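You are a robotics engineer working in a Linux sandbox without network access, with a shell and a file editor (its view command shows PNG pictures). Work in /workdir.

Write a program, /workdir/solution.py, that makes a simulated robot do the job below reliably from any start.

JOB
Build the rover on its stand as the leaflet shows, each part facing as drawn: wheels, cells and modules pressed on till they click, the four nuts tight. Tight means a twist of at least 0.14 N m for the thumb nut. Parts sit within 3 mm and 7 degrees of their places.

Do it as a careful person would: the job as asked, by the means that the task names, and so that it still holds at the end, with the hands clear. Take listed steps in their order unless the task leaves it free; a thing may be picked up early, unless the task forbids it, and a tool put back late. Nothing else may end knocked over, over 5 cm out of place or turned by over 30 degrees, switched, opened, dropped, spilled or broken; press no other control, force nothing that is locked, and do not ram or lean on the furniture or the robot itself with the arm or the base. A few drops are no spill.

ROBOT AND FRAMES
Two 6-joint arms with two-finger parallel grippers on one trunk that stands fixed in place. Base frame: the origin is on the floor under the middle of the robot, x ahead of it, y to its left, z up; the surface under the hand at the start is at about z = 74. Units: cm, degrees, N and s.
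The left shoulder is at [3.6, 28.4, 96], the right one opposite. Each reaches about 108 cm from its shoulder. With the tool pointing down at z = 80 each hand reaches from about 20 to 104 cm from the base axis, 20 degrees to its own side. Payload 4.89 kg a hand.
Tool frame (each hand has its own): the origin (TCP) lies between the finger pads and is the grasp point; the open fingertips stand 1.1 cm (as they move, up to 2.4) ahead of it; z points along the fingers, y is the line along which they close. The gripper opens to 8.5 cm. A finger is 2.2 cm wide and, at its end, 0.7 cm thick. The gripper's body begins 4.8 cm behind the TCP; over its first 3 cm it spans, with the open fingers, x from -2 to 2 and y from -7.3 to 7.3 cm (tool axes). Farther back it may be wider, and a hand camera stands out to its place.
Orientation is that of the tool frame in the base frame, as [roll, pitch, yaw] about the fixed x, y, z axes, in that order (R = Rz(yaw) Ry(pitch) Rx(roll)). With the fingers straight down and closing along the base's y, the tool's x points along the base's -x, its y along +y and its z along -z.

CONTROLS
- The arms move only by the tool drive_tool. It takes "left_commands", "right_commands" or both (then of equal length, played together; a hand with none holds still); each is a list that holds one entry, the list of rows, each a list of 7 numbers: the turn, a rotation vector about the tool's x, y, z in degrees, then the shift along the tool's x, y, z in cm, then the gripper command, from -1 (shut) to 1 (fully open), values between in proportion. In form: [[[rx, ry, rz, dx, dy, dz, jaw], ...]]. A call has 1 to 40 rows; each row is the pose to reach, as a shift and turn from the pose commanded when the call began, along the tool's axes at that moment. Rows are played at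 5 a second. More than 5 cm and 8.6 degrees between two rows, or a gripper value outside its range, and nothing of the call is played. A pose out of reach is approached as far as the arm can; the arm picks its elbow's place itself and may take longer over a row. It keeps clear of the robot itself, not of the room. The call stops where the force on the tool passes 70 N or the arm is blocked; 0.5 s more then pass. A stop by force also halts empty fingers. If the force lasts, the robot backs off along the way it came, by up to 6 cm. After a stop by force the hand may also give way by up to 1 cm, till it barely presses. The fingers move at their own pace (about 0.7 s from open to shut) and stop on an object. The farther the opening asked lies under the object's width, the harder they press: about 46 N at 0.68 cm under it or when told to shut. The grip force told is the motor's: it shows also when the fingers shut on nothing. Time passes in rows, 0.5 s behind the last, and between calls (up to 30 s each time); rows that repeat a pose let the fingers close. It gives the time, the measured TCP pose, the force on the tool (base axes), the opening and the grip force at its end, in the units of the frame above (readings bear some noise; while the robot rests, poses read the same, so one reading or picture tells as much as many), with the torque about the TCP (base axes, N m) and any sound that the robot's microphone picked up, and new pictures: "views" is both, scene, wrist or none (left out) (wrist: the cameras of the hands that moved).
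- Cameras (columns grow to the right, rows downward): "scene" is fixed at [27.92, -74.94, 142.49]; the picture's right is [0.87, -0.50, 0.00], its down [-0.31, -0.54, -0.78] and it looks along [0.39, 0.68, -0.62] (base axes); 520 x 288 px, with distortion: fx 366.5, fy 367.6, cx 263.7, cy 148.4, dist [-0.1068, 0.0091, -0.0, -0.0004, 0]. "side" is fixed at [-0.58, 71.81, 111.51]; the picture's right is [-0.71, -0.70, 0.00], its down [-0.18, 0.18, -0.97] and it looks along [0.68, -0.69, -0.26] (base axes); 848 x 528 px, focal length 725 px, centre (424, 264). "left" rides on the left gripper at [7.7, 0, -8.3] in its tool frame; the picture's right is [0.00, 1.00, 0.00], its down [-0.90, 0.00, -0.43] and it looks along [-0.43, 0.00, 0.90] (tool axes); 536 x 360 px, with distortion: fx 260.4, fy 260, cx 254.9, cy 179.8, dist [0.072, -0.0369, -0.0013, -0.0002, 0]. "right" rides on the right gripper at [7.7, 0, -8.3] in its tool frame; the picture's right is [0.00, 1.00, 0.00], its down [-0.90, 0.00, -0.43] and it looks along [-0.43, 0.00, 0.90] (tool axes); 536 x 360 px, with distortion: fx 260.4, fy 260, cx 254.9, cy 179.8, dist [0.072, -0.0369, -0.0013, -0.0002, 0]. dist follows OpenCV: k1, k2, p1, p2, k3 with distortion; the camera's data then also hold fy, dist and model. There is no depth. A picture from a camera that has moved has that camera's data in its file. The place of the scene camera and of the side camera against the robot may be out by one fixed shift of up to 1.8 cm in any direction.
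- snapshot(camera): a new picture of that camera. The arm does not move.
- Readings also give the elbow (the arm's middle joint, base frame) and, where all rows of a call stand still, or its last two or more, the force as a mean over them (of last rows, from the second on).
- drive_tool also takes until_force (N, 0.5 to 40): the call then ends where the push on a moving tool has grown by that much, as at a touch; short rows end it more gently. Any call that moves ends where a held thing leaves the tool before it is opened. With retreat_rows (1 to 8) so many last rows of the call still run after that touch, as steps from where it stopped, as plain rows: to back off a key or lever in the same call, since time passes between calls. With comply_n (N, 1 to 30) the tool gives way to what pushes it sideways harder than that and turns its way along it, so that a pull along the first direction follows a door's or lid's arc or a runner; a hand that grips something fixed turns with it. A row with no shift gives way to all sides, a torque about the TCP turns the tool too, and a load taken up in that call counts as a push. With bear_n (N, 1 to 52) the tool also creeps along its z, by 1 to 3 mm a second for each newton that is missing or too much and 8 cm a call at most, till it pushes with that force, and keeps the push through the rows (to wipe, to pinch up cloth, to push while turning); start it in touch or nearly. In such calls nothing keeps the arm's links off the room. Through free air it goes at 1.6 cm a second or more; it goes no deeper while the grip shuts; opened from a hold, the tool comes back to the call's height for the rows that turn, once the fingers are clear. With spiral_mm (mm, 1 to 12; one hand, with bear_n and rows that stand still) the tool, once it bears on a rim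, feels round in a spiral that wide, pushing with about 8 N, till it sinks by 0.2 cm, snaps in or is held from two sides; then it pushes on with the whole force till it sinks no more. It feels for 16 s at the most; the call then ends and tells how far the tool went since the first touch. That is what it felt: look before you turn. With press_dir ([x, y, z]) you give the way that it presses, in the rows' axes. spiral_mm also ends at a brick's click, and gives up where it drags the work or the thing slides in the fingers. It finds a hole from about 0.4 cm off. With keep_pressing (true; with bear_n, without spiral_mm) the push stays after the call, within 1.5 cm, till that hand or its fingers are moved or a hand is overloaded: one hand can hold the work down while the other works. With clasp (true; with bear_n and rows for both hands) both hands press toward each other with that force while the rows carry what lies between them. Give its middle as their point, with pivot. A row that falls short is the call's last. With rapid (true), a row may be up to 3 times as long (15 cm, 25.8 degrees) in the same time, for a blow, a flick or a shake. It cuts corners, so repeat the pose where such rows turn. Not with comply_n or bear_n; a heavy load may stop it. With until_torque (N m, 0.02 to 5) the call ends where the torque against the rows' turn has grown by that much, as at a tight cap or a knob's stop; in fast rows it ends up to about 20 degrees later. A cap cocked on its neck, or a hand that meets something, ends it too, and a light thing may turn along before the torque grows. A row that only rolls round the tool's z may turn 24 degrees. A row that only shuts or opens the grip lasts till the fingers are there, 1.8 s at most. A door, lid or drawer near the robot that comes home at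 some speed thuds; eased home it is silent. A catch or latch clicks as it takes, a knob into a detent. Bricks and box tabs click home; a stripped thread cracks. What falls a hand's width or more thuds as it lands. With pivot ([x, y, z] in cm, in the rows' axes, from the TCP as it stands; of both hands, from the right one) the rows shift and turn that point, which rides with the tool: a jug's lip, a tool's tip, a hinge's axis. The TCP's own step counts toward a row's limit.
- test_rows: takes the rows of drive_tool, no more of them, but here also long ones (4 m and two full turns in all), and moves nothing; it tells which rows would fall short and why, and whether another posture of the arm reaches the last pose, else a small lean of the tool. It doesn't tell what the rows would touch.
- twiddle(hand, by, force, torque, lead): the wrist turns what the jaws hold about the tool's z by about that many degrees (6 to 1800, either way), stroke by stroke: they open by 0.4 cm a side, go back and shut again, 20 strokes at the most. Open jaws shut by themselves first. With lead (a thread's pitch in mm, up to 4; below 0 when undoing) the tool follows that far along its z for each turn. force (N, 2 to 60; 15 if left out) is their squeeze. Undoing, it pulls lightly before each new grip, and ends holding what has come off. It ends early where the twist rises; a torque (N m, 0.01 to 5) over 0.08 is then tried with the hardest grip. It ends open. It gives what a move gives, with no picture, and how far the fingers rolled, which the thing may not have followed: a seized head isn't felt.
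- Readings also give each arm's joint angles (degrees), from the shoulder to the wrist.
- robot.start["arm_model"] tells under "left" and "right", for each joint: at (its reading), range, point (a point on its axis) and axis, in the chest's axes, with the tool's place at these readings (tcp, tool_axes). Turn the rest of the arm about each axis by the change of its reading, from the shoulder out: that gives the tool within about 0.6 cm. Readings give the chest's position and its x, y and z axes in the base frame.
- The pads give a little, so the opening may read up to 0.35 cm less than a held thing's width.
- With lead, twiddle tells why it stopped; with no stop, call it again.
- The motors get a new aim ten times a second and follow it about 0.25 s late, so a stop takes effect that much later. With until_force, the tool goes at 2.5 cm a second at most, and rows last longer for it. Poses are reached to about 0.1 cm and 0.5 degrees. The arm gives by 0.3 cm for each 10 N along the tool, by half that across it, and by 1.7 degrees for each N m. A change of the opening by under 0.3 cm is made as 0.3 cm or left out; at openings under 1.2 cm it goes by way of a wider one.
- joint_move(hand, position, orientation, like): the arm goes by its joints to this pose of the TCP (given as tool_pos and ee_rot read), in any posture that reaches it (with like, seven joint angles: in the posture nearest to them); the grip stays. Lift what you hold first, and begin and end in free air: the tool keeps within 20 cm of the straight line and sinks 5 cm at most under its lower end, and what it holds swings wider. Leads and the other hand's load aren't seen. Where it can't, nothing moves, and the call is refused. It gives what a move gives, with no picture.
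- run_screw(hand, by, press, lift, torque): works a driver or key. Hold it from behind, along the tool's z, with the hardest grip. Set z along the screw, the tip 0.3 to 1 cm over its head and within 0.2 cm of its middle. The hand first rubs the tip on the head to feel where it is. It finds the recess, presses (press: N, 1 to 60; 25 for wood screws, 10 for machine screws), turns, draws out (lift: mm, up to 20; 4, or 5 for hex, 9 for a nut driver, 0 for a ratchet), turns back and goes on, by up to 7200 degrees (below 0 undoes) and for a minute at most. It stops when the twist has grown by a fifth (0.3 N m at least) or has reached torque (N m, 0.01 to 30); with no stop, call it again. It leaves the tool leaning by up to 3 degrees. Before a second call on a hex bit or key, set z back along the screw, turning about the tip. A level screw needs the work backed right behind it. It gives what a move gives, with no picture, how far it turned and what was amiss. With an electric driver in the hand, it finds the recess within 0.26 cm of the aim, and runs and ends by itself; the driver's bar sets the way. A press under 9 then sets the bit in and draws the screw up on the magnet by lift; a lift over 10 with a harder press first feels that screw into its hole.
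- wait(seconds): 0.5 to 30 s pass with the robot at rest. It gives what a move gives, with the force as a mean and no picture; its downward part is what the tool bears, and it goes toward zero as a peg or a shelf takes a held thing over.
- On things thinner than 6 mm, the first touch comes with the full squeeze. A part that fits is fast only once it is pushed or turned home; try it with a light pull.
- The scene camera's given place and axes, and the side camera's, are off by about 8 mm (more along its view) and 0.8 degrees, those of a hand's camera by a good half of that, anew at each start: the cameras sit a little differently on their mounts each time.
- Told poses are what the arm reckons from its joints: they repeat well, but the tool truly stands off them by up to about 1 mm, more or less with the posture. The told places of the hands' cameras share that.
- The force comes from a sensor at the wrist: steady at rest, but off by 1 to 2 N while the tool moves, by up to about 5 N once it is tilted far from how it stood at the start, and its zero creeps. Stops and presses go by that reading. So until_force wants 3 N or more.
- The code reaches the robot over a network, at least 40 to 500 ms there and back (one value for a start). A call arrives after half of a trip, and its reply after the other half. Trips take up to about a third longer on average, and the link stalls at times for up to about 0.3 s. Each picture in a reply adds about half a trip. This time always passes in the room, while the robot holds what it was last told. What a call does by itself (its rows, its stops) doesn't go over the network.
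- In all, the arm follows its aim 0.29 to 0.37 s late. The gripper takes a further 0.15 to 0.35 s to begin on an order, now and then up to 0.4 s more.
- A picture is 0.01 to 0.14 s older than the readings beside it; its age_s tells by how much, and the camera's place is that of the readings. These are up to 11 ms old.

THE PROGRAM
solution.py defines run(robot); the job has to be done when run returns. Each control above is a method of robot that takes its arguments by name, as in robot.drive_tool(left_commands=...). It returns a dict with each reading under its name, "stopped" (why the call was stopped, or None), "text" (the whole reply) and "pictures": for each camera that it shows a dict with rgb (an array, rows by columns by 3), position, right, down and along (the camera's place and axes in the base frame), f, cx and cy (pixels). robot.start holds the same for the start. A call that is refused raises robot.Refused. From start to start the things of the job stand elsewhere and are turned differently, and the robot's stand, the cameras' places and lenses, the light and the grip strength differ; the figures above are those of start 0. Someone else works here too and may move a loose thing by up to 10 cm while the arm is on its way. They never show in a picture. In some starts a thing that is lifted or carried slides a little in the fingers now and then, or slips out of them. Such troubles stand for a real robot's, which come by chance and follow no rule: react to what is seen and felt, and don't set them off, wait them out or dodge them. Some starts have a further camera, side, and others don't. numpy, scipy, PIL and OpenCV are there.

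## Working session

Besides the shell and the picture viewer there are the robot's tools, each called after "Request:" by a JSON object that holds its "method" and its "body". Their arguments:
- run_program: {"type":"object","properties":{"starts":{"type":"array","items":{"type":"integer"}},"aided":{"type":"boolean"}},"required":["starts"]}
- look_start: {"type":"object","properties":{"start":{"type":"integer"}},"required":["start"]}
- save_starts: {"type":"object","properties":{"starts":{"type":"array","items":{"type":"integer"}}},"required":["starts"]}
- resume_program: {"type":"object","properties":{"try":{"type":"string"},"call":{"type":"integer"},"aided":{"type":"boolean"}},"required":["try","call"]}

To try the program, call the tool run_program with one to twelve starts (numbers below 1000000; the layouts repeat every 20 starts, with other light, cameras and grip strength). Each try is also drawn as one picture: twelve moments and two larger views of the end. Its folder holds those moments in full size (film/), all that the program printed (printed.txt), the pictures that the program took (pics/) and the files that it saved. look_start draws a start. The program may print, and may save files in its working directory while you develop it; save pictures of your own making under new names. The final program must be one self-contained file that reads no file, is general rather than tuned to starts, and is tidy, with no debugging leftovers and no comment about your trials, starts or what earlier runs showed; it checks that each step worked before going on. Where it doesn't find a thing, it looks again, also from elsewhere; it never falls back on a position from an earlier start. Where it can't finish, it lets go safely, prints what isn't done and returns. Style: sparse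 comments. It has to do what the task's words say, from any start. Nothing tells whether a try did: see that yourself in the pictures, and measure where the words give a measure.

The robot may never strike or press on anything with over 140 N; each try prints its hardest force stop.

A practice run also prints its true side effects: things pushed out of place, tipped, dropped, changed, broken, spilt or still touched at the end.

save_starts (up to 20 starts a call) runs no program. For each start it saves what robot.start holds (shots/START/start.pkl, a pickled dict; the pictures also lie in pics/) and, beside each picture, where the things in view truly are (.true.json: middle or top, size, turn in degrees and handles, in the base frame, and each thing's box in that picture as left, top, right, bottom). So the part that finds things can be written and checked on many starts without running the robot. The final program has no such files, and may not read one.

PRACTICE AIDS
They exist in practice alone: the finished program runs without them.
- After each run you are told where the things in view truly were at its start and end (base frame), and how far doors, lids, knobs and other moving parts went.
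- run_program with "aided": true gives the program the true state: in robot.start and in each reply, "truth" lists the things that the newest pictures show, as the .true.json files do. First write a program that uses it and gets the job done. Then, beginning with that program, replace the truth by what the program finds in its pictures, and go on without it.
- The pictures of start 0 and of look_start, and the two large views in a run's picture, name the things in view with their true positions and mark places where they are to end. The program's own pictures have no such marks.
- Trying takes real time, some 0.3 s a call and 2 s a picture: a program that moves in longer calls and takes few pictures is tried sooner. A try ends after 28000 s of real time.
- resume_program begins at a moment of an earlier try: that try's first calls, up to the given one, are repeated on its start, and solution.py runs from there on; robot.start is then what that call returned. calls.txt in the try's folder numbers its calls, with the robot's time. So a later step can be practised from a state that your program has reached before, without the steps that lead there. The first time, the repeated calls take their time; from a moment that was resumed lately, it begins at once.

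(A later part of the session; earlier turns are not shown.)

```bash
cd /workdir && cat src/j_build.py
```

```text
# ---------------------------------------------------------------- building

TWIST = 0.2
THREAD = 0.58
OFFSETS = 0.14 * np.array([(0, 0), (1, 0), (-1, 0), (0, 1), (0, -1), (2, 0), (-2, 0), (1, 1), (-1, -1), (1, -1), (-1, 1)])
SWEEPS = ((((0, 8), (-12, 14), (-12, 38), (10, 38), (10, 18)), 0), (((0, 0), (-10, 25), (8, 25), (0, 45)), 60))


class Hold:
    """A part in a hand; its pose is in the tool's frame."""

    def __init__(self, bench, hand, part, width):
        self.bench, self.hand, self.kind, self.width = bench, hand, part.kind, width
        self.origin, self.grasp = Place(part.kind, part.pose), hand.pose
        axis, _, middle, _ = min(self.kind.grips, key=lambda grip: abs(grip[1] - width))
        held = inverse(hand.pose) @ part.pose
        same = max(self.kind.same, key=lambda same: abs((held @ same)[1, :3] @ axis))
        closing = (held @ same)[:3, :3] @ axis
        squared = swing(closing, Y * np.sign(closing[1])) @ moved(held, (0, 0, 0))
        squared = moved(squared, apply(held @ same, middle) * (1, 0, 1) - apply(squared @ same, middle))
        view = hand.look()
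        self.first, self.support = self.measure(view, squared)
        self.pose = self.start = self.measure(view, squared, (0.3, 1, 0.3), (0.05, 0.02, 0.03), 0.015)[0]

    def measure(self, view, pose, degrees=(0.3, 4, 0.3), cm=(0.2, 0.02, 0.2), sizing=0.0):
        belief = stiffness(degrees, cm, view.tool[:3, :3])
        found, support = fit(self.kind.shape, view.tool @ pose, [view], self.bench.scenery(), belief, ROUGH[2:] + FINE, sizing=sizing)
        return inverse(view.tool) @ found, support

    def review(self, view, touched):
        """Follows the part if it has slid in the fingers, or was turned by a touch."""
        downs = [unit(-tool[2, :3] * (1, 0, 1)) for tool in (self.grasp, view.tool)]
        fits = [self.measure(view, shift(slide * down) @ self.first) for slide in (0.35, 0.7, 1.05) for down in downs]
        found, support = max([self.measure(view, self.first)] + [(pose, 0.6 * support) for pose, support in fits], key=lambda fit: fit[1])
        before, after = (apply(pose, self.kind.middle) for pose in (self.first, found))
        aside = np.linalg.norm(np.cross(after - before, unit(before - CAMERA[:3, 3])))
        log('review', dtw(self.first, found), 'aside %.3f' % aside, round(support, 2), round(self.support, 2))
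        if touched and gap(self.first, found)[1] > 7:
            self.pose = found @ inverse(self.first) @ self.start
        elif aside > 0.17:
            self.pose = shift(after - before) @ self.start

    @property
    def skin(self):
        return apply(self.pose, self.kind.skin)

    @property
    def lasts(self):
        return self.hand.opening > self.width - 0.6 and self.hand.read('grip_force') > 10


class Builder(Worker):
    def __init__(self, robot):
        super().__init__(robot)
        self.hold, self.done, self.doubted = None, [], []
        self.lost, self.given_up = None, 0

    def build(self):
        self.settle_in()
        for stage in STAGES:
            self.complete(stage)

    def complete(self, stage):
        """Puts in the parts of one stage of the leaflet, with new grips and new tries as needed."""
        setbacks = 0
        for _ in range(90):
            steps = [step for step in stage if step not in self.done]
            if not steps:
                return
            try:
                self.advance(steps)
            except Setback as setback:
                print(f'{stage[0].kind.name}: {setback}')
                log('SETBACK', setback)
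                self.let_go()
                setbacks += 4 if 'in sight' in str(setback) else 1
                if setbacks > 8 + 2 * len(stage):
                    break
        raise Setback(f'the {stage[0].kind.name} could not be put in')

    def look_for_missing(self):
        """Looks where a part was lost, then all over the table, till all are accounted for."""
        bench, lost, self.lost = self.bench, self.lost, None
        if lost is not None and bench.missing():
            bench.update(self.look_round(lost))
        for places, heading in SWEEPS:
            if bench.missing():
                bench.update(self.sweep(places, heading))
        log('LOOKED; missing', [k.name for k in KINDS.values() if bench.wanted(k)])

    def advance(self, steps):
        """One look or one carry toward doing one of the steps."""
        bench = self.bench
        if bench.missing() > self.given_up or not any(part.kind is steps[0].kind for part in bench.loose):
            self.look_for_missing()
        self.given_up = bench.missing()
        for other in hemmed_in(bench, self.hands):
            part, hop = plan(bench, [other], None, self.hands)
            log('hemmed in', other.kind.name, show(other.pose), part)
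            if hop.hand:
                self.carry(part, hop)
                return
            if self.loosen(part):
                return
        step, parts = self.choose(steps)
        seat = step.seat(bench)
        part, hop = plan(bench, parts, seat, self.hands)
        if hop.hand:
            if self.carry(part, hop) and hop.target.place is seat:
                self.confirm(hop.hand, step)
        elif not self.loosen(part):
            bench.loose.remove(part)
            self.lost = part.middle
            raise Setback('no grip is free')

    def loosen(self, part):
        """One look or one push toward freeing a part that can't be gripped; returns False if no push would help."""
        bench, push = self.bench, shove(self.bench, part, self.hands)
        hand = push.hand
        log('shove', part.kind.name, show(part.pose), *((hand.name, round(push.cost, 2), show(push.start), '->', show(push.end)) if hand else ()))
        if hand is None:
            return False
        if hand not in part.views:
            self.inspect(hand, part, lean_and_heading(push.start)[1])
            return True
        bench.failed.append(push.start)
        self.travel(hand, shift(0, 0, 4) @ push.start, jaw=SHUT)
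        bench.loose.remove(part)
        self.lost = part.middle
        if hand.go(push.start, step=0.5, until_force=5):
            raise Setback('the fingers met something')
        hand.go(push.end, step=0.3, until_force=8)
        self.lost = self.lost + (hand.pose - push.start)[:3, 3]
        back = shift(0.4 * unit((push.start - push.end)[:3, 3])) @ hand.aim
        hand.go(back, shift(0, 0, 4) @ back, step=0.75)
        return True

    def choose(self, steps):
        """The handiest step, and the loose parts that would do for it, the handiest first."""
        bench, kind = self.bench, steps[0].kind
        parts = [part for part in bench.loose if part.kind is kind]
        if not parts:
            raise Setback('none is in sight')
        if len(steps) == 1:
            return steps[0], parts
        sources = [Stop(Place(kind, part.pose), Room(bench, [part]), self.hands) for part in parts]
        targets = [Stop(step.seat(bench), Room(bench, parts), self.hands) for step in steps]
        distances = np.array([[gap(part.pose, target.place.pose)[0] for part in parts] for target in targets])
        efforts = np.array([[min(best_hop(source, target).cost, 9) - 0.5 * bool(part.views) for part, source in zip(parts, sources)]
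                            for target in targets]) + 0.005 * distances - 9 * (distances < 1.5)
        best = efforts.min(1).argmin()
        return steps[best], [parts[i] for i in efforts[best].argsort()]

    def carry(self, part, hop):
        """Takes the part along the hop, if that hand has had a close look at it; else it looks, and returns False."""
        place = hop.target.place
        log('plan', part.kind.name, show(part.pose), hop.hand.name, round(hop.cost, 2), show(hop.start), '->', show(hop.end), 'seat' if place.host else 'layover')
        if hop.hand not in part.views:
            self.inspect(hop.hand, part, lean_and_heading(hop.start)[1])
            return False
        self.pick(part, hop)
        try:
            if not (place.host and np.all(np.less(place.misfit(part.pose), (place.depth + 0.1, 12)))):
                hop.hand.go(shift(3 * way_out(hop.start)) @ hop.hand.aim, step=0.75)
                self.bring(place, hop.end)
            if place.overhangs:
                self.hold_down(hop.hand)
            self.put(place, hop.end)
        except Setback:
            if self.hold and self.hold.lasts:
                self.bench.failed.append(hop.end)
                raise
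            # A part that only has to lie there may have slipped into its place.
            if place.fastening or not place.host or not self.hold or gap(hop.hand.pose, hop.end)[0] > place.depth + 2:
                raise
            self.let_go()
        return True

    def inspect(self, hand, part, heading):
        """Decides anew from close pictures how the part lies."""
        bench = self.bench
        views = self.close_look(hand, part, heading)
        bench.loose.remove(part)
        known = list(bench.loose)
        bench.update(views, [part])
        for found in bench.loose:
            distance = np.linalg.norm(found.middle - part.middle)
            if found not in known and found.kind is part.kind and distance < 2.5:
                if found.kind.name == 'wheel':
                    views = self.find_hub(hand, found, views)
                bench.level(found, views)
                found.pose, found.views = found.kind.squared(found.pose), {**(part.views if distance < 0.5 else {}), hand: views}
                log('inspected', found.kind.name, dtw(part.pose, found.pose), show(found.pose), np.round(found.rate, 2))
                return
        self.lost = part.middle
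        raise Setback(f'the {part.kind.name} is not where it was')

    def pick(self, part, hop):
        bench, hand, up = self.bench, hop.hand, way_out(hop.start)
        play = next((play for play in (1.4, 1.0, 0.7) if hop.source.room.clearance(hop.start, hop.width + play, hop.width) > 0.15), PLAY)
        views, planned = part.views[hand], part.pose
        for other in bench.loose:
            other.views = {}
        bench.failed.append(hop.start)
        self.travel(hand, shift(4.5 * up) @ hop.start, jaw=hop.width + play)
        view = hand.look()
        if not bench.shows(part, [view]):
            bench.failed.pop()
            bench.update([view])
            self.lost = part.middle
            raise Setback(f'the {part.kind.name} is not where it was')
        bench.level(part, views + [view])
        log('regrasp fit', dtw(planned, part.pose))
        grasp = part.pose @ inverse(planned) @ hop.start
        if hand.go(shift(2.5 * up) @ grasp, grasp, step=0.5, until_force=5) and gap(hand.pose, grasp)[0] > 0.5:
            raise Setback('the fingers met something')
        log('at grasp', dtw(grasp, hand.pose))
        if abs(hand.grip(0) - hop.width + 0.1) > 0.35:
            raise Setback('the grip missed')
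        bench.failed.pop()
        bench.loose.remove(part)
        self.hold = Hold(bench, hand, part, hop.width)
        log('hold', show(self.hold.pose), 'pre', dtw(inverse(hand.pose) @ part.pose, self.hold.pose), 'free', dtw(self.hold.pose, self.hold.first), round(self.hold.support, 2))

    def bring(self, place, planned):
        """Takes what is held to just outside the place."""
        hold = self.hold
        end = place.nearest(planned @ hold.pose) @ inverse(hold.pose)
        self.travel(hold.hand, shift(place.out * (place.depth + HOVER)) @ end, load=hold.skin)

    def hold_down(self, presser):
        """Rests the other hand on the deck, so that a push beyond the stand's end doesn't tip the rover."""
        hand = next(hand for hand in self.hands if hand is not presser)
        pose = brace(self.bench, hand, presser)
        log('brace', None if pose is None else show(pose))
        if pose is None:
            return
        try:
            self.move(hand, shift(0, 0, 1.5) @ pose, jaw=SHUT)
            hand.go(shift(0, 0, -0.6) @ pose, step=0.2, until_force=4)
            hand.push(shift(0, 0, -0.12) @ hand.aim)
        except Setback:
            self.park_other(presser)

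    def put(self, place, planned):
        """Sets what is held in the place, trying a little aside if it won't go in, and lets go."""
        hold, hand = self.hold, self.hold.hand
        goal = place.nearest(planned @ hold.pose)
        across = unit(np.cross(place.out, goal[:3, 3] - apply(planned, CAMERA[:3, 3])))
        for offset in OFFSETS @ (np.cross(across, place.out), across):
            view, hand.tare = hand.look(), hand.read('force')
            hold.review(view, offset.any())
            if place.host:
                move = self.bench.realign(place.host, [view], [hold.kind.shape.at(view.tool @ hold.pose)])
                goal, planned = move @ goal, move @ planned
            end = shift(offset) @ goal @ inverse(hold.pose)
            if self.enter(hand, place, end):
                break
            log('MISS', offset)
            hand.go(shift(place.out * (place.depth + HOVER)) @ end, step=0.4)
        else:
            raise Setback('it does not go in')
        if place.fastening == 'thread':
            self.screw(hand, shift(offset) @ planned)
        else:
            hand.ease(place.out)
        if not place.host:
            pose = hand.pose @ hold.pose
            self.bench.loose.append(Part(hold.kind, pose if place.depth else self.bench.ground.settle(hold.kind, pose[None])[0]))
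        self.hold = None
        hand.grip(hold.width + (1.4 if place.fastening == 'thread' else PLAY))
        hand.go(shift(4.5 * way_out(hand.aim)) @ hand.aim, step=0.75)

    @staticmethod
    def enter(hand, place, end):
        """One try to push the part home, or a nut onto its thread; returns whether it got there."""
        out, clicks, hand.clicked = place.out, place.fastening == 'click', False

        def short():
            log('    left %.2f F %.1f' % ((hand.pose - end)[:3, 3] @ out, hand.force @ out), dtw(end, hand.pose), hand.clicked)
            return (hand.pose - end)[:3, 3] @ out

        if short() > place.depth + 0.4:
            if not hand.go(shift(out * (place.depth + 0.3)) @ end, step=0.3, until_force=7):
                hand.push(shift(out * max(place.depth - 0.3, -0.1)) @ end, until_force=15 if place.depth else 7)
            if not place.depth:
                return True
            if not clicks and short() > 0.2 and hand.force @ out > 4:
                return False
        if place.fastening == 'thread':
            hand.push(shift(out * min(short(), THREAD - 0.15)) @ end)
            return True
        if place.depth > 1 and hand.force @ out < 4:
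            hand.push(shift(out * 0.4) @ end, step=0.25, until_force=8)
        for _ in range(16):
            left, force = short(), hand.force @ out
            if hand.clicked if clicks else left < 0.12:
                return True
            if left < (-0.25 if place.kind.name in SLOTS else -1):
                raise Setback('the rover gives way')
            if force > (50 if left < place.catch else 11):
                break
            hand.push(shift(-out * (0.5 if left < place.catch else np.clip(left + 0.05, 0.2, 0.45) if force < 4 else 0.25)) @ hand.aim)
        return not clicks and short() < 0.2

    def screw(self, hand, end):
        """Runs the nut down till it is tight."""
        level, width = moved(end, (*end[:2, 3], hand.pose[2, 3])), self.hold.width
        if np.any(np.greater(gap(hand.pose, level), (0.12, 2))) or hand.pose[2, 3] > end[2, 3] + THREAD + 0.15:
            hand.grip(width + 0.8)
            hand.go(shift(0, 0, THREAD) @ end, step=0.3)
        self.hold = None
        for _ in range(5):
            stopped = hand.call('twiddle', hand=hand.name, by=1500, force=20, torque=TWIST, lead=1.0) or ''
            hand.forget_aim()
            hand.jaw = max(hand.opening, width + 0.8)
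            log('twiddle', dtw(end, hand.pose))
            if 'torque asked' in stopped:
                return
            if 'nothing' in stopped:
                break
        self.lost = end[:3, 3]
        raise Setback('it does not get tight')

    def confirm(self, hand, step):
        """Checks in close pictures that the part sits in its place."""
        bench, seat = self.bench, step.seat(self.bench)
        part = Part(seat.kind, seat.pose)
        bench.built.append(part)
        try:
            views = self.close_look(hand, part, lean_and_heading(hand.aim)[1])
        finally:
            bench.built.remove(part)
        bench.realign(bench.built[0], views, [part.shape])
        seat = step.seat(bench)
        part.pose, support = fit(part.kind.shape, seat.pose, views, bench.scenery(), stiffness(5, 0.3), ROUGH[1:] + FINE, sizing=0.01)
        log('CHECK', seat.kind.name, dtw(seat.pose, part.pose), np.round(seat.misfit(part.pose), 2), round(support, 2), bench.shows(part, views))
        if support < (0.2 if bench.shows(part, views) else 0.3):
            bench.update(views)
            self.lost = seat.middle
            raise Setback('it is not in its place')
        if np.any(np.greater(seat.misfit(part.pose), (0.45, 10) if seat.fastening or step in self.doubted else (0.25, 6))):
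            self.doubted.append(step)
            part.stays_free = True
            bench.loose.append(part)
            raise Setback('it does not sit right')
        part.pose = seat.pose
        if any(later.host is part.kind for later in ORDER):
            part.pose = fit(part.kind.shape, seat.pose, views, bench.scenery(), stiffness((0.1, 0.1, 1), (0.1, 0.1, 0.03)), sizing=0.005)[0]
        bench.built.append(part)
        bench.ground = bench.survey_ground()
        self.done.append(step)

    def let_go(self):
        """Puts back what is still held, and takes the hands out of the work."""
        hold = self.hold
        if hold:
            self.lost = hold.hand.pose[:3, 3]
        if hold and hold.lasts:
            with contextlib.suppress(Setback):
                self.bring(hold.origin, hold.grasp)
                self.put(hold.origin, hold.grasp)
        if self.hold and hold.lasts:
            with contextlib.suppress(Setback):
                hold.hand.go(moved(hold.hand.aim, (*hold.hand.aim[:2, 3], TABLE)), step=0.4, until_force=4)
        self.hold = None
        for hand in self.hands:
            with contextlib.suppress(Setback):
                if hand.jaw == 0:
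                    hand.grip(hand.opening + 1)
                if hand.pose[2, 3] < TABLE + 13:
                    hand.go(shift(4.5 * way_out(hand.aim)) @ hand.aim, step=0.75)

    def withdraw(self):
        self.let_go()
        for hand in self.hands if self.bench else ():
            with contextlib.suppress(Setback):
                self.move(hand, hand.park)
                self.move(hand, moved(DOWN, (50, 26 * hand.side, 108)))


def run(robot):
    builder = Builder(robot)
    try:
        builder.build()
        print('The rover is built.')
    except Setback as setback:
        print(f'Stopped: {setback}. Not in place:', ', '.join(step.kind.name for step in ORDER if step not in builder.done))
    finally:
        builder.withdraw()
```

```bash
cd /workdir && cat src/f_world.py src/c_models.py
```

```text
# ---------------------------------------------------------------- the bench as the robot knows it

class Part:
    def __init__(self, kind, pose):
        self.kind, self.pose = kind, pose
        self.views, self.stays_free = {}, False

    @property
    def shape(self):
        return self.kind.shape.at(self.pose)

    @property
    def skin(self):
        return apply(self.pose, self.kind.skin)

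    @property
    def middle(self):
        return apply(self.pose, self.kind.middle)


class Place(Part):
    """Where a part is to be put: it goes in by the depth, and is made fast by a click or a thread, or not at all."""

    def __init__(self, kind, pose, depth=0.0, fastening=None, host=None, cost=0.0):
        super().__init__(kind, pose)
        self.depth, self.fastening, self.host, self.cost = depth, fastening, host, cost
        self.out = pose[:3, 1] if depth and kind.name == 'wheel' else Z
        self.most_tilt = 3 if fastening == 'thread' else 20 if fastening and kind.name in SLOTS else 63
        self.least_gap = -0.15 if depth and kind.name == 'cell' else 0.08
        self.overhangs = host is not None and kind.name == 'sonar'
        self.catch = {'wheel': 0.5, 'cell': 0.9}.get(kind.name, depth + 0.25) if fastening == 'click' else -np.inf

    def nearest(self, pose):
        """Of the poses that look alike in this place, the one nearest to the given one."""
        return min((self.pose @ same for same in self.kind.same), key=lambda own: gap(own, pose)[1])

    def misfit(self, pose):
        """By how many cm and degrees a part in this pose is off."""
        kind = self.kind
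        if kind.axis is None:
            return gap(self.nearest(pose), pose)
        return gap(self.pose, pose)[0], angle(self.nearest(pose)[:3, :3] @ kind.axis, pose[:3, :3] @ kind.axis)

    def blockers(self, bench, but=None):
        """The loose parts that lie where this one has to pass."""
        swept = Shape.union([self.shape.at(shift(self.out * rise)) for rise in np.linspace(0, self.depth + 1, 4)])
        return [part for part in bench.loose if part is not but and np.linalg.norm(part.middle - self.middle) < 20
                and swept.distance(part.skin[::3]).min() < 0.35]


class Step:
    """One part of the leaflet."""

    def __init__(self, name, depth, fastening, host, pose):
        self.kind, self.depth, self.fastening, self.host, self.pose = KINDS[name], depth, fastening, KINDS[host], pose

    def seat(self, bench):
        host = next(part for part in bench.built if part.kind is self.host)
        return Place(self.kind, host.pose @ self.pose, self.depth, self.fastening, host)


STAGES = [[Step(*step, pose) for pose in poses] for *step, poses in STEPS]
ORDER = [step for stage in STAGES for step in stage]


def table_votes(views, points):
    """For each point: in how many views it has the table's colour, and in how many it is seen."""
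    votes, seen = np.zeros((2, *points.shape[:-1]))
    for view in views:
        height, width = view.image.shape[:2]
        cells = np.indices((height // 8 + 1, width // 8 + 1))
        hidden = view.hand().cast(view.pose[:3, 3], view.rays(cells.reshape(2, -1).T[:, ::-1] * 8 + 4))[1] >= 0
        hidden = cv2.dilate(hidden.reshape(cells.shape[1:]).astype(np.uint8), np.ones((3, 3))) > 0
        pixels = view.project(points)
        inside = view.contains(pixels, 2)
        column, row = np.moveaxis((pixels * inside[..., None] + 0.5).astype(int), -1, 0)
        inside &= ~hidden[row // 8, column // 8]
        votes += inside & (LIKELIHOOD[colour_bins(view), 0] > 0)[row, column]
        seen += inside
    return votes, seen


def find_rim(views):
    """Opposite corners of the table top."""
    cells = np.stack(np.meshgrid(np.arange(10.0, 130), np.arange(-100.0, 100), [TABLE], indexing='ij'), -1)[:, :, 0]
    votes, seen = table_votes(views, cells)
    top = cv2.morphologyEx((votes > 0.4 * seen).astype(np.uint8), cv2.MORPH_OPEN, np.ones((5, 5)))
    _, labels, stats, _ = cv2.connectedComponentsWithStats(cv2.morphologyEx(top, cv2.MORPH_CLOSE, np.ones((5, 5))))
    spots = cells[labels == 1 + stats[1:, 4].argmax(), :2]
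    return np.percentile(spots, 0.3, axis=0), np.percentile(spots, 99.7, axis=0)


def find_leaflet(views, stand):
    """The leaflet's pose: where the table shows just outside its border but not inside."""
    def border(inset):
        sides = [(0, s * (21.1 - inset), z) for s in (-1, 1) for z in np.arange(1.5, 9)]
        return apply(LEAN, [(0, y, inset) for y in np.linspace(-19, 19, 20)] + sides)

    grid = itertools.product(np.arange(10, 32), np.arange(-18, 19, 1.5), np.arange(-15, 16, 3))
    poses = np.array([stand @ shift(x, y, 0) @ spin(Z, yaw) for x, y, yaw in grid])
    probes = np.einsum('nij,skj->nski', poses[:, :3, :3], np.stack([border(-1.2), border(1.2)])) + poses[:, None, None, :3, 3]
    votes, seen = table_votes(views, probes)
    best = poses[(votes.sum(2) / (seen.sum(2) + 1) @ (1, -1)).argmax()]
    return fit(LEAFLET, best, views, [CHASSIS.at(stand)], stiffness((0.01, 0.01, 9), (3, 3, 0.01)), ROUGH)[0]


def bore_shows(wheel, view):
    """Whether the wheel's face that is turned to the camera has the dark bore in its middle."""
    side, around = np.sign((view.pose - wheel)[:3, 3] @ wheel[:3, 1]), np.pi * spaced(12, 1)
    circle = np.c_[np.cos(around), 0 * around, np.sin(around)]
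    middles = np.array([(x, 1.13 * side, z) for x, z in itertools.product(0.24 * spaced(9, 1), repeat=2)])
    probes = apply(wheel, middles[:, None] + np.vstack([0.08 * circle, 0.42 * circle]))
    light = cv2.remap(view.image[..., :2].sum(2), view.project(probes).astype(np.float32), None, cv2.INTER_LINEAR)
    log('bore', side, (np.percentile(light[:, 12:], 20, axis=1) / light[:, :12].mean(1)).max())
    return np.any(np.percentile(light[:, 12:], 20, axis=1) > 1.35 * light[:, :12].mean(1))


def nearest(backdrops, point):
    """The four closest views that show the point."""
    showing = [backdrop for backdrop in backdrops if backdrop.gain(point[None], 0)[1][0]]
    return sorted(showing, key=lambda backdrop: np.linalg.norm(backdrop.eye - point))[:4]


class Bench:
    """The stand, the parts built in and the loose ones."""

    def __init__(self, stand, views):
        self.stand, self.built, self.loose, self.failed = stand, [Part(KINDS['chassis'], stand)], [], []
        self.rim, self.leaflet = find_rim(views), EASEL.at(find_leaflet(views, stand))
        self.leaflet_skin, self.ground = self.leaflet.skin(1.0), self.survey_ground()

    def fixtures(self, without=None):
        return Shape.union([TRAYS.at(self.stand), *(part.shape for part in self.built if part is not without)])

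    def survey_ground(self):
        return Ground(self.stand, [TRAYS.at(self.stand), self.fixtures()])

    def scenery(self, without=None):
        return [self.fixtures(without), self.leaflet, *(part.shape for part in self.loose if part is not without)]

    def outlook(self, kind):
        """The bench without loose parts, with the rover as it will be when the last part of this kind is due."""
        later = copy.copy(self)
        later.built, later.loose = self.built[:1], []
        for step in ORDER[:max(i for i, step in enumerate(ORDER) if step.kind is kind)]:
            later.built.append(step.seat(later))
        return later

    def wanted(self, kind):
        return kind.count - sum(part.kind is kind for part in self.built + self.loose)

    def missing(self):
        return sum(self.wanted(kind) for kind in KINDS.values())

    def sharpen(self, part, views, passes=ROUGH[2:] + FINE):
        """Refines a loose part's pose on the edges in the views; returns the share of edges found."""
        pose, support = fit(part.kind.shape, part.pose, views, self.scenery(part), stiffness(5, (0.3, 0.3, 0.15)), passes, sizing=0.01)
        part.pose = part.kind.squared(pose)
        return support

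    def level(self, part, views):
        """Refines the pose once more, square on the table if the part lies nearly so."""
        kind, pose, belief = part.kind, part.pose, stiffness(5, 0.2)
        up = pose[2, :3]
        if kind.axis is None:
            square = np.sign(up) * (np.abs(up) == np.abs(up).max())
        else:
            along = kind.axis * (up @ kind.axis)
            square = along if abs(up @ kind.axis) > 0.7 else up - along
        laid = moved(swing(pose[:3, :3] @ square, Z) @ pose, pose[:3, 3])
        in_slot = kind.name in SLOTS and up[2] > 0.9 and abs(pose[2, 3] - TABLE - HOLDER_TOP) < 0.25
        laid = shift(0, 0, TABLE + HOLDER_TOP - laid[2, 3] if in_slot else TABLE - apply(laid, kind.skin)[:, 2].min()) @ laid
        free, support = fit(kind.shape, pose, views, self.scenery(part), belief, sizing=0.01)
        part.pose = free
        if angle(up, square) < 6:
            on_table = abs((laid - pose)[2, 3]) < 0.25
            laid = laid if on_table else moved(laid, pose[:3, 3])
            belief = stiffness((0.1, 0.1, 5), (0.2, 0.2, 0.03 if on_table else 0.2))
            laid, level_support = fit(kind.shape, laid, views, self.scenery(part), belief, sizing=0.01)
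            part.pose = laid if level_support > 0.85 * support else free
        return support

    def realign(self, host, views, others):
        """Corrects the rover's pose, which has some play on the stand, by what the views show of the host."""
        shown = self.built if host is self.built[0] else [host]
        shape = Shape.union([part.shape for part in shown]).at(inverse(host.pose))
        scenery = [TRAYS.at(self.stand), *others, *(part.shape for part in self.built + self.loose if part not in shown)]
        pose, support = fit(shape, host.pose, views, scenery, stiffness((0.03, 0.03, 0.5), (0.1, 0.1, 0.01)), ROUGH[2:] + FINE, sizing=0.005)
        move = pose @ inverse(host.pose)
        log('realign', dtw(host.pose, pose), round(support, 2))
        for part in self.built:
            part.pose = move @ part.pose
        return move

    def decide(self, kind, poses, backdrops):
        """The part in the best of the poses and their look-alikes, or None if none is borne out."""
        near = nearest(backdrops, apply(poses[0], kind.middle))
        options = []
        for pose in poses + [poses[0] @ twin for twin in kind.twins] if near else ():
            part = Part(kind, pose)
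            support = self.sharpen(part, [backdrop.view for backdrop in near])
            evidence, area = proof(kind, part.pose, near)
            # A nut's collar hardly shows, but the height of its rim tells which way up it lies.
            sunk = abs((self.ground.settle(kind, part.pose[None].copy())[0] - part.pose)[2, 3]) * (kind.name == 'nut')
            options.append((evidence * (0.4 + support) * (1 - min(sunk, 0.35)), evidence / area, support, part))
        if options:
            _, quality, support, part = max(options, key=lambda option: option[0])
            part.rate = (quality, support, sorted([o[0] for o in options if kind.turn_between(part.pose, o[3].pose) > 30] + [0])[-1] / _)
            if quality > 0.5 and support > 0.25:
                return part
        return None

    def backdrops(self, views):
        fixtures = self.fixtures()
        return [Backdrop(view, fixtures, self.leaflet, self.rim) for view in views]

    def shows(self, part, views):
        """Whether the views bear out that the part lies so."""
        evidence, area = likeness(part.kind, part.pose[None], self.backdrops(views))
        return evidence[0] > 0.5 * area[0]

    def update(self, views, hints=()):
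        """Checks the loose parts that the views show, and takes in those that lie somewhere new; hints are likely parts."""
        backdrops = self.backdrops(views)

        def rate(kind, pose):
            evidence, area = (value[0] for value in likeness(kind, pose[None], backdrops))
            return evidence / max(area, 1e-6), area / sprites(kind)[2].mean(), evidence

        def admit(part):
            self.loose.append(part)
            for backdrop in backdrops:
                if backdrop.view.contains(backdrop.view.project(part.middle), -25 * part.kind.radius):
                    backdrop.paint(part.shape)
                    backdrop.explain()

        known, self.loose = sorted(self.loose, key=lambda part: -part.kind.radius), []
        for part in known:
            quality, glimpses, _ = rate(part.kind, part.pose)
            if glimpses < 0.5 or quality > 0.7:
                admit(part)
        for _ in range(2):
            found = [(kind, poses) for kind in KINDS.values() if self.wanted(kind) > 0
                     for poses in self.candidates(kind, backdrops, [part.pose for part in hints if part.kind is kind])]
            while found:
                found = [(rate(kind, poses[0]), kind, poses) for kind, poses in found if self.wanted(kind) > 0]
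                found = sorted(((evidence / (glimpses + 1), kind, poses) for (quality, glimpses, evidence), kind, poses in found
                                if quality > 0.5 and glimpses > 0.6), key=lambda entry: entry[0])
                found = [entry[1:] for entry in found]
                part = self.decide(*found.pop(), backdrops) if found else None
                if part:
                    admit(part)

    def candidates(self, kind, backdrops, known):
        seeds = sorted((seed for backdrop in backdrops for seed in backdrop.seeds(kind)), key=lambda seed: -seed[1])
        tried = []
        for seed, _ in seeds:
            if len(tried) < 14 and all(np.linalg.norm(seed - other) > 1.2 + kind.radius / 4 for other in tried):
                tried.append(seed)
                poses = search(kind, seed, nearest(backdrops, seed), self.ground, known)
                if poses:
                    yield poses


# The stand's frame: origin on the table under the chassis' middle, the motors toward +x.
# A part's frame has the stand's axes when the part is in its place (the left one of a pair).
FLOOR, DECK_TOP = 2.6, 6.6
STUDS = ((8.4, 4.6), (8.4, -4.6), (-8.2, 4.0), (-8.2, -4.0))
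STUD_TOP = 7.55
CELL_ROWS = (-2.4, -5.6)
HOLDER_TOP = 1.2


def chassis_prims():
    def up(height):
        return FLOOR, FLOOR + height

    prims = plate('red', 9.5, 6.0, 1.1, (FLOOR - 0.4, FLOOR))
    for x, y in STUDS:
        prims += rod('red', 0.27, x, y, (FLOOR, 5.7)) + rod('steel', 0.29, x, y, (5.7, 7.2)) + rod('steel', 0.19, x, y, (7.2, STUD_TOP))
    for s in (-1, 1):
        prims += walls('red', (0.28, 6.92), (s * 3.58, s * 5.63), up(0.7), 0.31)
        prims += box('red', (0.2, 2.8), (s * 3.27, s * 3.58), up(2.0))
        for xs in ((0.2, 1.1), (1.9, 2.8)):
            prims += box('red', xs, (s * 5.63, s * 5.94), up(2.0))
        for x in CELL_ROWS:
            prims += box('yellow' if s < 0 else 'black', both(0.9, x), (s * 3.35, s * 3.8), up(1.7))
            for k in (-1, 1):
                prims += box('black', (x + k * 0.98, x + k * 1.25), (s * 2.23, s * 2.88), up(1.1))
    for x in CELL_ROWS:
        prims += box('black', both(0.6, x), both(3.35), up(0.14))
    return prims


def trays_shape():
    """The stand, the module holder, the cell rack and the wheel chocks."""
    prims = box('wood', (-4.2, 10.2), (-26.3, -12.7), (0, HOLDER_TOP)) + box('wood', (-6.17, 2.23), (14.65, 23.45), (0, 0.35))
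    prims += box('wood', (-5.6, 7.8), both(3.3), (0, FLOOR - 0.4))
    for x in (2.0, 6.2):
        prims += rod('steel', 0.29, x, 0, (FLOOR - 0.4, FLOOR + 0.8))
    for x, y, half_x, half_y in ((7.2, -17.3, 0.35, 1.85), (-0.6, -23.7, 0.45, 0.45), (-0.6, -16.9, 0.3, 0.75), (7.2, -23.9, 0.3, 0.85)):
        prims += box('black', both(half_x, x), both(half_y, y), both(0.01, HOLDER_TOP))
    for x, y in itertools.product((-5.23, -3.37, -0.63, 1.23), (16.45, 21.65)):
        prims += box('black', both(0.17, x), both(0.37, y), (0.35, 0.7))
    for y in (-23.5, 23.5):
        prims += box('wood', (-17.2, -10.8), both(2.2, y), (0, 0.4))
        for x in (-15.7, -11.9):
            prims += box('black', both(0.2, x), both(1.0, y), (0.4, 1.1))
    return Shape.of(prims)


TRAYS = trays_shape()
LEAN = spin(Y, 24.5)
LEAFLET = Shape.of(box('white', (0, 0.3), both(21.1), (0, 29.8))).at(LEAN)
EASEL = Shape.union([Shape.of(box('white', (-0.15, 0.5), both(21.4), (-0.3, 30))).at(LEAN), Shape.of(box('grey', (0, 14), both(21.5), (0, 0.4)))])


def fingertip(opening):
    """How far the fingertips stand ahead of the TCP."""
    return np.sqrt(5.75 ** 2 - (opening / 2 - 0.55) ** 2) - 3.35


def finger_shape(opening, closed=None):
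    """The fingers and their links in the tool frame; with closed, all that they sweep in closing so far."""
    inner = opening if closed is None else closed
    tip, back = max(fingertip(opening), fingertip(inner)), fingertip(opening)
    prims = []
    for s in (-1, 1):
        for half_x, outer, zs in ((1.1, 0.7, (back - 3.8, tip)), (1.1, 1.25, (back - 3.8, tip - 0.65)),
                                  (1.5, 2.4, (back - 4.6, tip - 3.75)), (1.95, 4.0, (back - 7.5, tip - 4.35))):
            prims += box('black', both(half_x), (s * inner / 2, s * min(opening / 2 + outer, 7.5)), zs)
    return Shape.of(prims)


HAND_BODY = Shape.of(box('black', both(2.2), both(4.3), (-10, -4.7)) + box('black', both(2.2), both(7.5), (-10, -5.5))
                     + rod('black', 4.3, 0, 0, (-31, -8.8)) + box('black', (-6.1, 0), both(2.5), (-13, -8.0))
                     + box('black', (0, 10.5), both(2.0), (-13.2, -7.8)))


def turns(axis, count):
    return [spin(axis, 360 * k / count) for k in range(count)]


TWINS = {'deck': [spin(Z, 180)], 'board': [spin(Z, 180)], 'motor': turns(X, 4)[1:], 'nut': [shift(0, 0, 1.64) @ spin(X, 180)]}
STEADY = {'wheel': [Y, -Y, Z], 'cell': [X], 'sonar': [X, -X], 'radio': [X, Z], 'motor': [Z, -Z, Y], 'nut': [Z, X], 'spacer': [Z, X],
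          'driver': [(-0.985, 0, 0.17), Z, -Z], 'board': [Z, (0.985, 0, 0.17), (-0.985, 0, 0.17)]}
SPARE_GRIPS = {'cell': [(Y, 6.4, (0, 0.04, 0), (0.6, 0, 0.6))], 'spacer': [(Z, 3.6, (0, 0, 0), (0.5, 0.5, 0))],
               'nut': [(Z, 1.3, (0, 0, 0.63), (0.5, 0.5, 0))], 'motor': [(Z, 2.25, (-0.6, 0, 0), (1.1, 0.9, 0))],
               'sonar': [(X, 1.8, (-0.31, 0, 1.7), (0, 1.1, 0.7)), (Y, 4.38, (0, 0, 1.7), (0.13, 0, 0.25))],
               'driver': [(Z, 2.3, (0, 0, 0.56), (0.2, 0.7, 0))], 'wheel': [(Y, 2.1, (0, -0.08, 0), (1.0, 0, 1.0))]}
ASIDES = {'sonar': [0.4, 0.85], 'radio': [0.4], 'driver': [0.4], 'motor': [0.4], 'nut': [0.45, 0.85], 'spacer': [0.7]}


class Kind:
    """A sort of part.

    same: turns that leave it alike; keys: the colours to look for;
    grips: (closing axis, width, middle of the gripped faces, their half sizes) in its frame; spare ones serve only to shift it.
    """

    def __init__(self, name, count, prims, keys, same, grips, axis=None):
        self.name, self.count, self.shape, self.same, self.axis = name, count, Shape.of(prims), same, axis
        self.grips, self.firm_widths = grips + SPARE_GRIPS.get(name, []), [grip[1] for grip in grips]
        self.keys = [MATERIALS.index(key) for key in keys]
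        self.skin = self.shape.skin({'deck': 0.5, 'chassis': 0.3}.get(name, 0.25))
        self.middle = self.skin.mean(0)
        self.radius = np.linalg.norm(self.skin - self.middle, axis=1).max()
        self.key_middle = self.skin[self.shape[np.isin(self.shape.material, self.keys)].distance(self.skin) < 0.02].mean(0)
        self.key_height = {'wheel': 3.0, 'spacer': 2.4, 'deck': 1.8, 'motor': 1.6}.get(name, 1.2)
        self.asides = [0] + [side * aside for aside in ASIDES.get(name, ()) for side in (-1, 1)]
        self.twins, self.steady = TWINS.get(name, []), [swing(np.array(up), Z) for up in STEADY.get(name, [Z])]
        self.least_patch = {'wheel': 2.5, 'driver': 0.3, 'nut': 0.6, 'spacer': 0.4}.get(name, 1.0)

    def squared(self, pose):
        """A round part's pose, turned about its axis so that its x lies level."""
        if self.axis is None:
            return pose
        axis = pose[:3, :3] @ self.axis
        level = unit(np.cross(axis, Z)) if abs(axis[2]) < 0.98 else unit(X - axis[0] * axis)
        return pose @ spin(self.axis, np.degrees(np.arctan2(np.cross(pose[:3, 0], level) @ axis, pose[:3, 0] @ level)))

    def turn_between(self, pose, others):
        """The least turn in degrees from one pose to each of the others."""
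        traces = np.einsum('sij,...ij->s...', (pose @ np.array(self.same))[:, :3, :3], others[..., :3, :3])
        return np.degrees(np.arccos(np.clip((traces.max(0) - 1) / 2, -1, 1)))


def deck_prims():
    prims = plate('deck', 9.5, 5.8, 1.1, (-0.4, 0)) + box('orange', both(0.45), both(2.5), (0, 2.37))
    for x, y, half_x, half_y in ((4.8, 0, 0.35, 1.85), (-4.2, 3.0, 0.45, 0.45), (-7.6, 0, 0.3, 0.76)):
        prims += walls('white', both(half_x, x), both(half_y, y), (0, 0.8), 0.3)
    for x, y in STUDS:
        prims += rod('black', 0.35, x, y, both(0.01))
    return prims


def board_prims():
    top = 0.96
    return (box('pcb', both(2.1), both(2.7), (0.8, top)) + box('black', both(1.98), both(2.58), (0, 0.8))
            + box('black', both(0.28), both(1.78), (-0.7, 0)) + walls('white', both(0.28, 0.6), both(0.82, 0.9), (top, top + 0.7), 0.31)
            + box('black', (-0.4, 0.9), (-2.1, -0.8), (top, top + 0.15)) + box('steel', (-2.05, -1.3), (0.82, 1.98), (top, top + 0.37))
            + rod('steel', 0.3, -1.4, -1.0, (top, top + 0.5)) + rod('steel', 0.3, -1.4, -1.9, (top, top + 0.5)))


def driver_prims():
    prims = (box('red', both(0.9), both(1.3), (0.6, 0.78)) + box('black', both(0.8), both(1.2), (0, 0.6))
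             + box('black', both(0.23), both(0.78), (-0.58, 0)) + box('grey', both(0.7), both(0.8), (0.78, 0.98)))
    for y in np.linspace(-0.72, 0.72, 5):
        prims += box('grey', both(0.7), both(0.08, y), (0.98, 1.7))
    return prims + box('black', both(0.66), both(0.7), (0.98, 1.66))


def sonar_prims():
    prims = (box('blue', (-0.13, 0.57), both(2.18), (0.6, 2.77)) + box('black', both(0.58), both(1.1), (0, 0.6))
             + box('black', both(0.23), both(0.7), (-0.68, 0)))
    for y in both(1.19):
        prims += rod('steel', 0.79, (-1.19, 0), y, 1.7) + rod('black', 0.62, (-1.2, 0), y, 1.7)
    return prims


ONE = [np.eye(4)]
KINDS = {kind.name: kind for kind in (
    Kind('chassis', 1, chassis_prims(), ('red',), ONE, []),
    Kind('deck', 1, deck_prims(), ('orange',), ONE, [(X, 0.9, (0, 0, 1.4), (0, 2.5, 0.95))]),
    Kind('wheel', 2, rod('black', 2.77, 0, both(0.95), 0) + rod('brass', 2.17, 0, both(0.96), 0)
         + rod('brass', 0.58, 0, (-1.13, 0), 0) + rod('black', 0.25, 0, (-1.14, 0), 0),
         ('black', 'brass'), turns(Y, 24), [(X, 5.6, (0, 0, 0), (0, 1.0, 0.9))], Y),
    Kind('cell', 2, rod('purple', 0.88, 0, (-2.21, 3.21), 0) + rod('yellow', 0.88, 0, (-3.13, -2.21), 0),
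         ('purple',), turns(Y, 24), [(X, 1.8, (0, 0, 0), (0, 1.1, 0.45))], Y),
    Kind('sonar', 1, sonar_prims(), ('blue',), ONE, [(Y, 4.4, (0.22, 0, 1.7), (0.3, 0, 1.05))]),
    Kind('radio', 1, box('teal', both(0.97), both(0.97), (0, 1.58)) + box('black', both(0.39), both(0.39), (-0.68, 0))
         + rod('brass', 0.3, 0, 0, (1.58, 2.0)) + rod('black', 0.27, 0, 0, (2.0, 4.45)),
         ('teal',), turns(Z, 4), [(X, 2.0, (0, 0, 0.8), (0, 0.9, 0.7))]),
    Kind('board', 1, board_prims(), ('pcb', 'black'), ONE, [(X, 4.2, (0, 0, 0.6), (0, 1.1, 0.35)), (Y, 5.4, (0, 0, 0.6), (1.1, 0, 0.35))]),
    Kind('motor', 2, box('grey', (-3.28, 0.92), both(1.0), both(1.12)) + rod('steel', 0.93, (0.92, 2.83), 0, 0)
         + rod('black', 0.93, (2.83, 3.24), 0, 0) + rod('brass', 0.26, -2.1, (1.0, 2.55), 0),
         ('grey',), ONE, [(Y, 2.0, (0.2, 0, 0), (0.7, 0, 1.1)), (X, 6.5, (0, 0, 0), (0, 0.8, 0.8))]),
    Kind('nut', 4, rod('brass', 1.055, 0, 0, (0.37, 1.27)) + rod('brass', 0.7, 0, 0, (0, 0.37)) + rod('black', 0.36, 0, 0, (-0.01, 1.28)),
         ('brass',), turns(Z, 24), [(X, 2.2, (0, 0, 0.8), (0, 0.15, 0.45))], Z),
    Kind('spacer', 4, rod('white', 0.69, 0, 0, both(1.79)) + rod('black', 0.33, 0, 0, both(1.8)),
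         ('white',), [a @ b for a in turns(X, 2) for b in turns(Z, 24)], [(X, 1.4, (0, 0, 0), (0, 0.1, 1.1))], Z),
    Kind('driver', 1, driver_prims(), ('black', 'red'), turns(Z, 2),
         [(Y, 2.6, (0, 0, 0.45), (0.8, 0, 0.33)), (X, 1.8, (0, 0, 0.45), (0, 1.1, 0.33))]))}
CHASSIS = KINDS['chassis'].shape


def placed(x, y, z, turn=np.eye(4)):
    return shift(x, y, z) @ turn


# For each step: the part, how deep it goes in, what makes it fast, what it sits on, and its places.
PLUG = 0.7
STEPS = (('motor', 2.0, None, 'chassis', [placed(3.6, 4.6, 3.76), placed(3.6, -4.6, 3.76, spin(X, 180))]),
         ('wheel', 0.95, 'click', 'chassis', [placed(1.5, 7.35, 3.76), placed(1.5, -7.35, 3.76, spin(Z, 180))]),
         ('cell', 1.6, 'click', 'chassis', [placed(x, 0, 3.74) for x in CELL_ROWS]),
         ('spacer', STUD_TOP - FLOOR, None, 'chassis', [placed(x, y, FLOOR + 1.8) for x, y in STUDS]),
         ('deck', STUD_TOP - DECK_TOP + 0.4, None, 'chassis', [placed(0, 0, DECK_TOP)]),
         ('nut', STUD_TOP - DECK_TOP, 'thread', 'chassis', [placed(x, y, DECK_TOP) for x, y in STUDS]),
         ('board', PLUG, 'click', 'deck', [placed(4.8, 0, 0.8)]),
         ('driver', 0.6, 'click', 'board', [placed(0.6, 0.9, 1.66)]),
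         ('sonar', PLUG, 'click', 'deck', [placed(-7.6, 0, 0.8)]),
         ('radio', PLUG, 'click', 'deck', [placed(-4.2, 3.0, 0.8)]))
WIDE_SLOT = (7.2, -17.3)
SLOTS = {'board': [WIDE_SLOT], 'radio': [(-0.6, -23.7)], 'sonar': [WIDE_SLOT, (-0.6, -16.9)], 'driver': [WIDE_SLOT, (7.2, -23.9)]}
```

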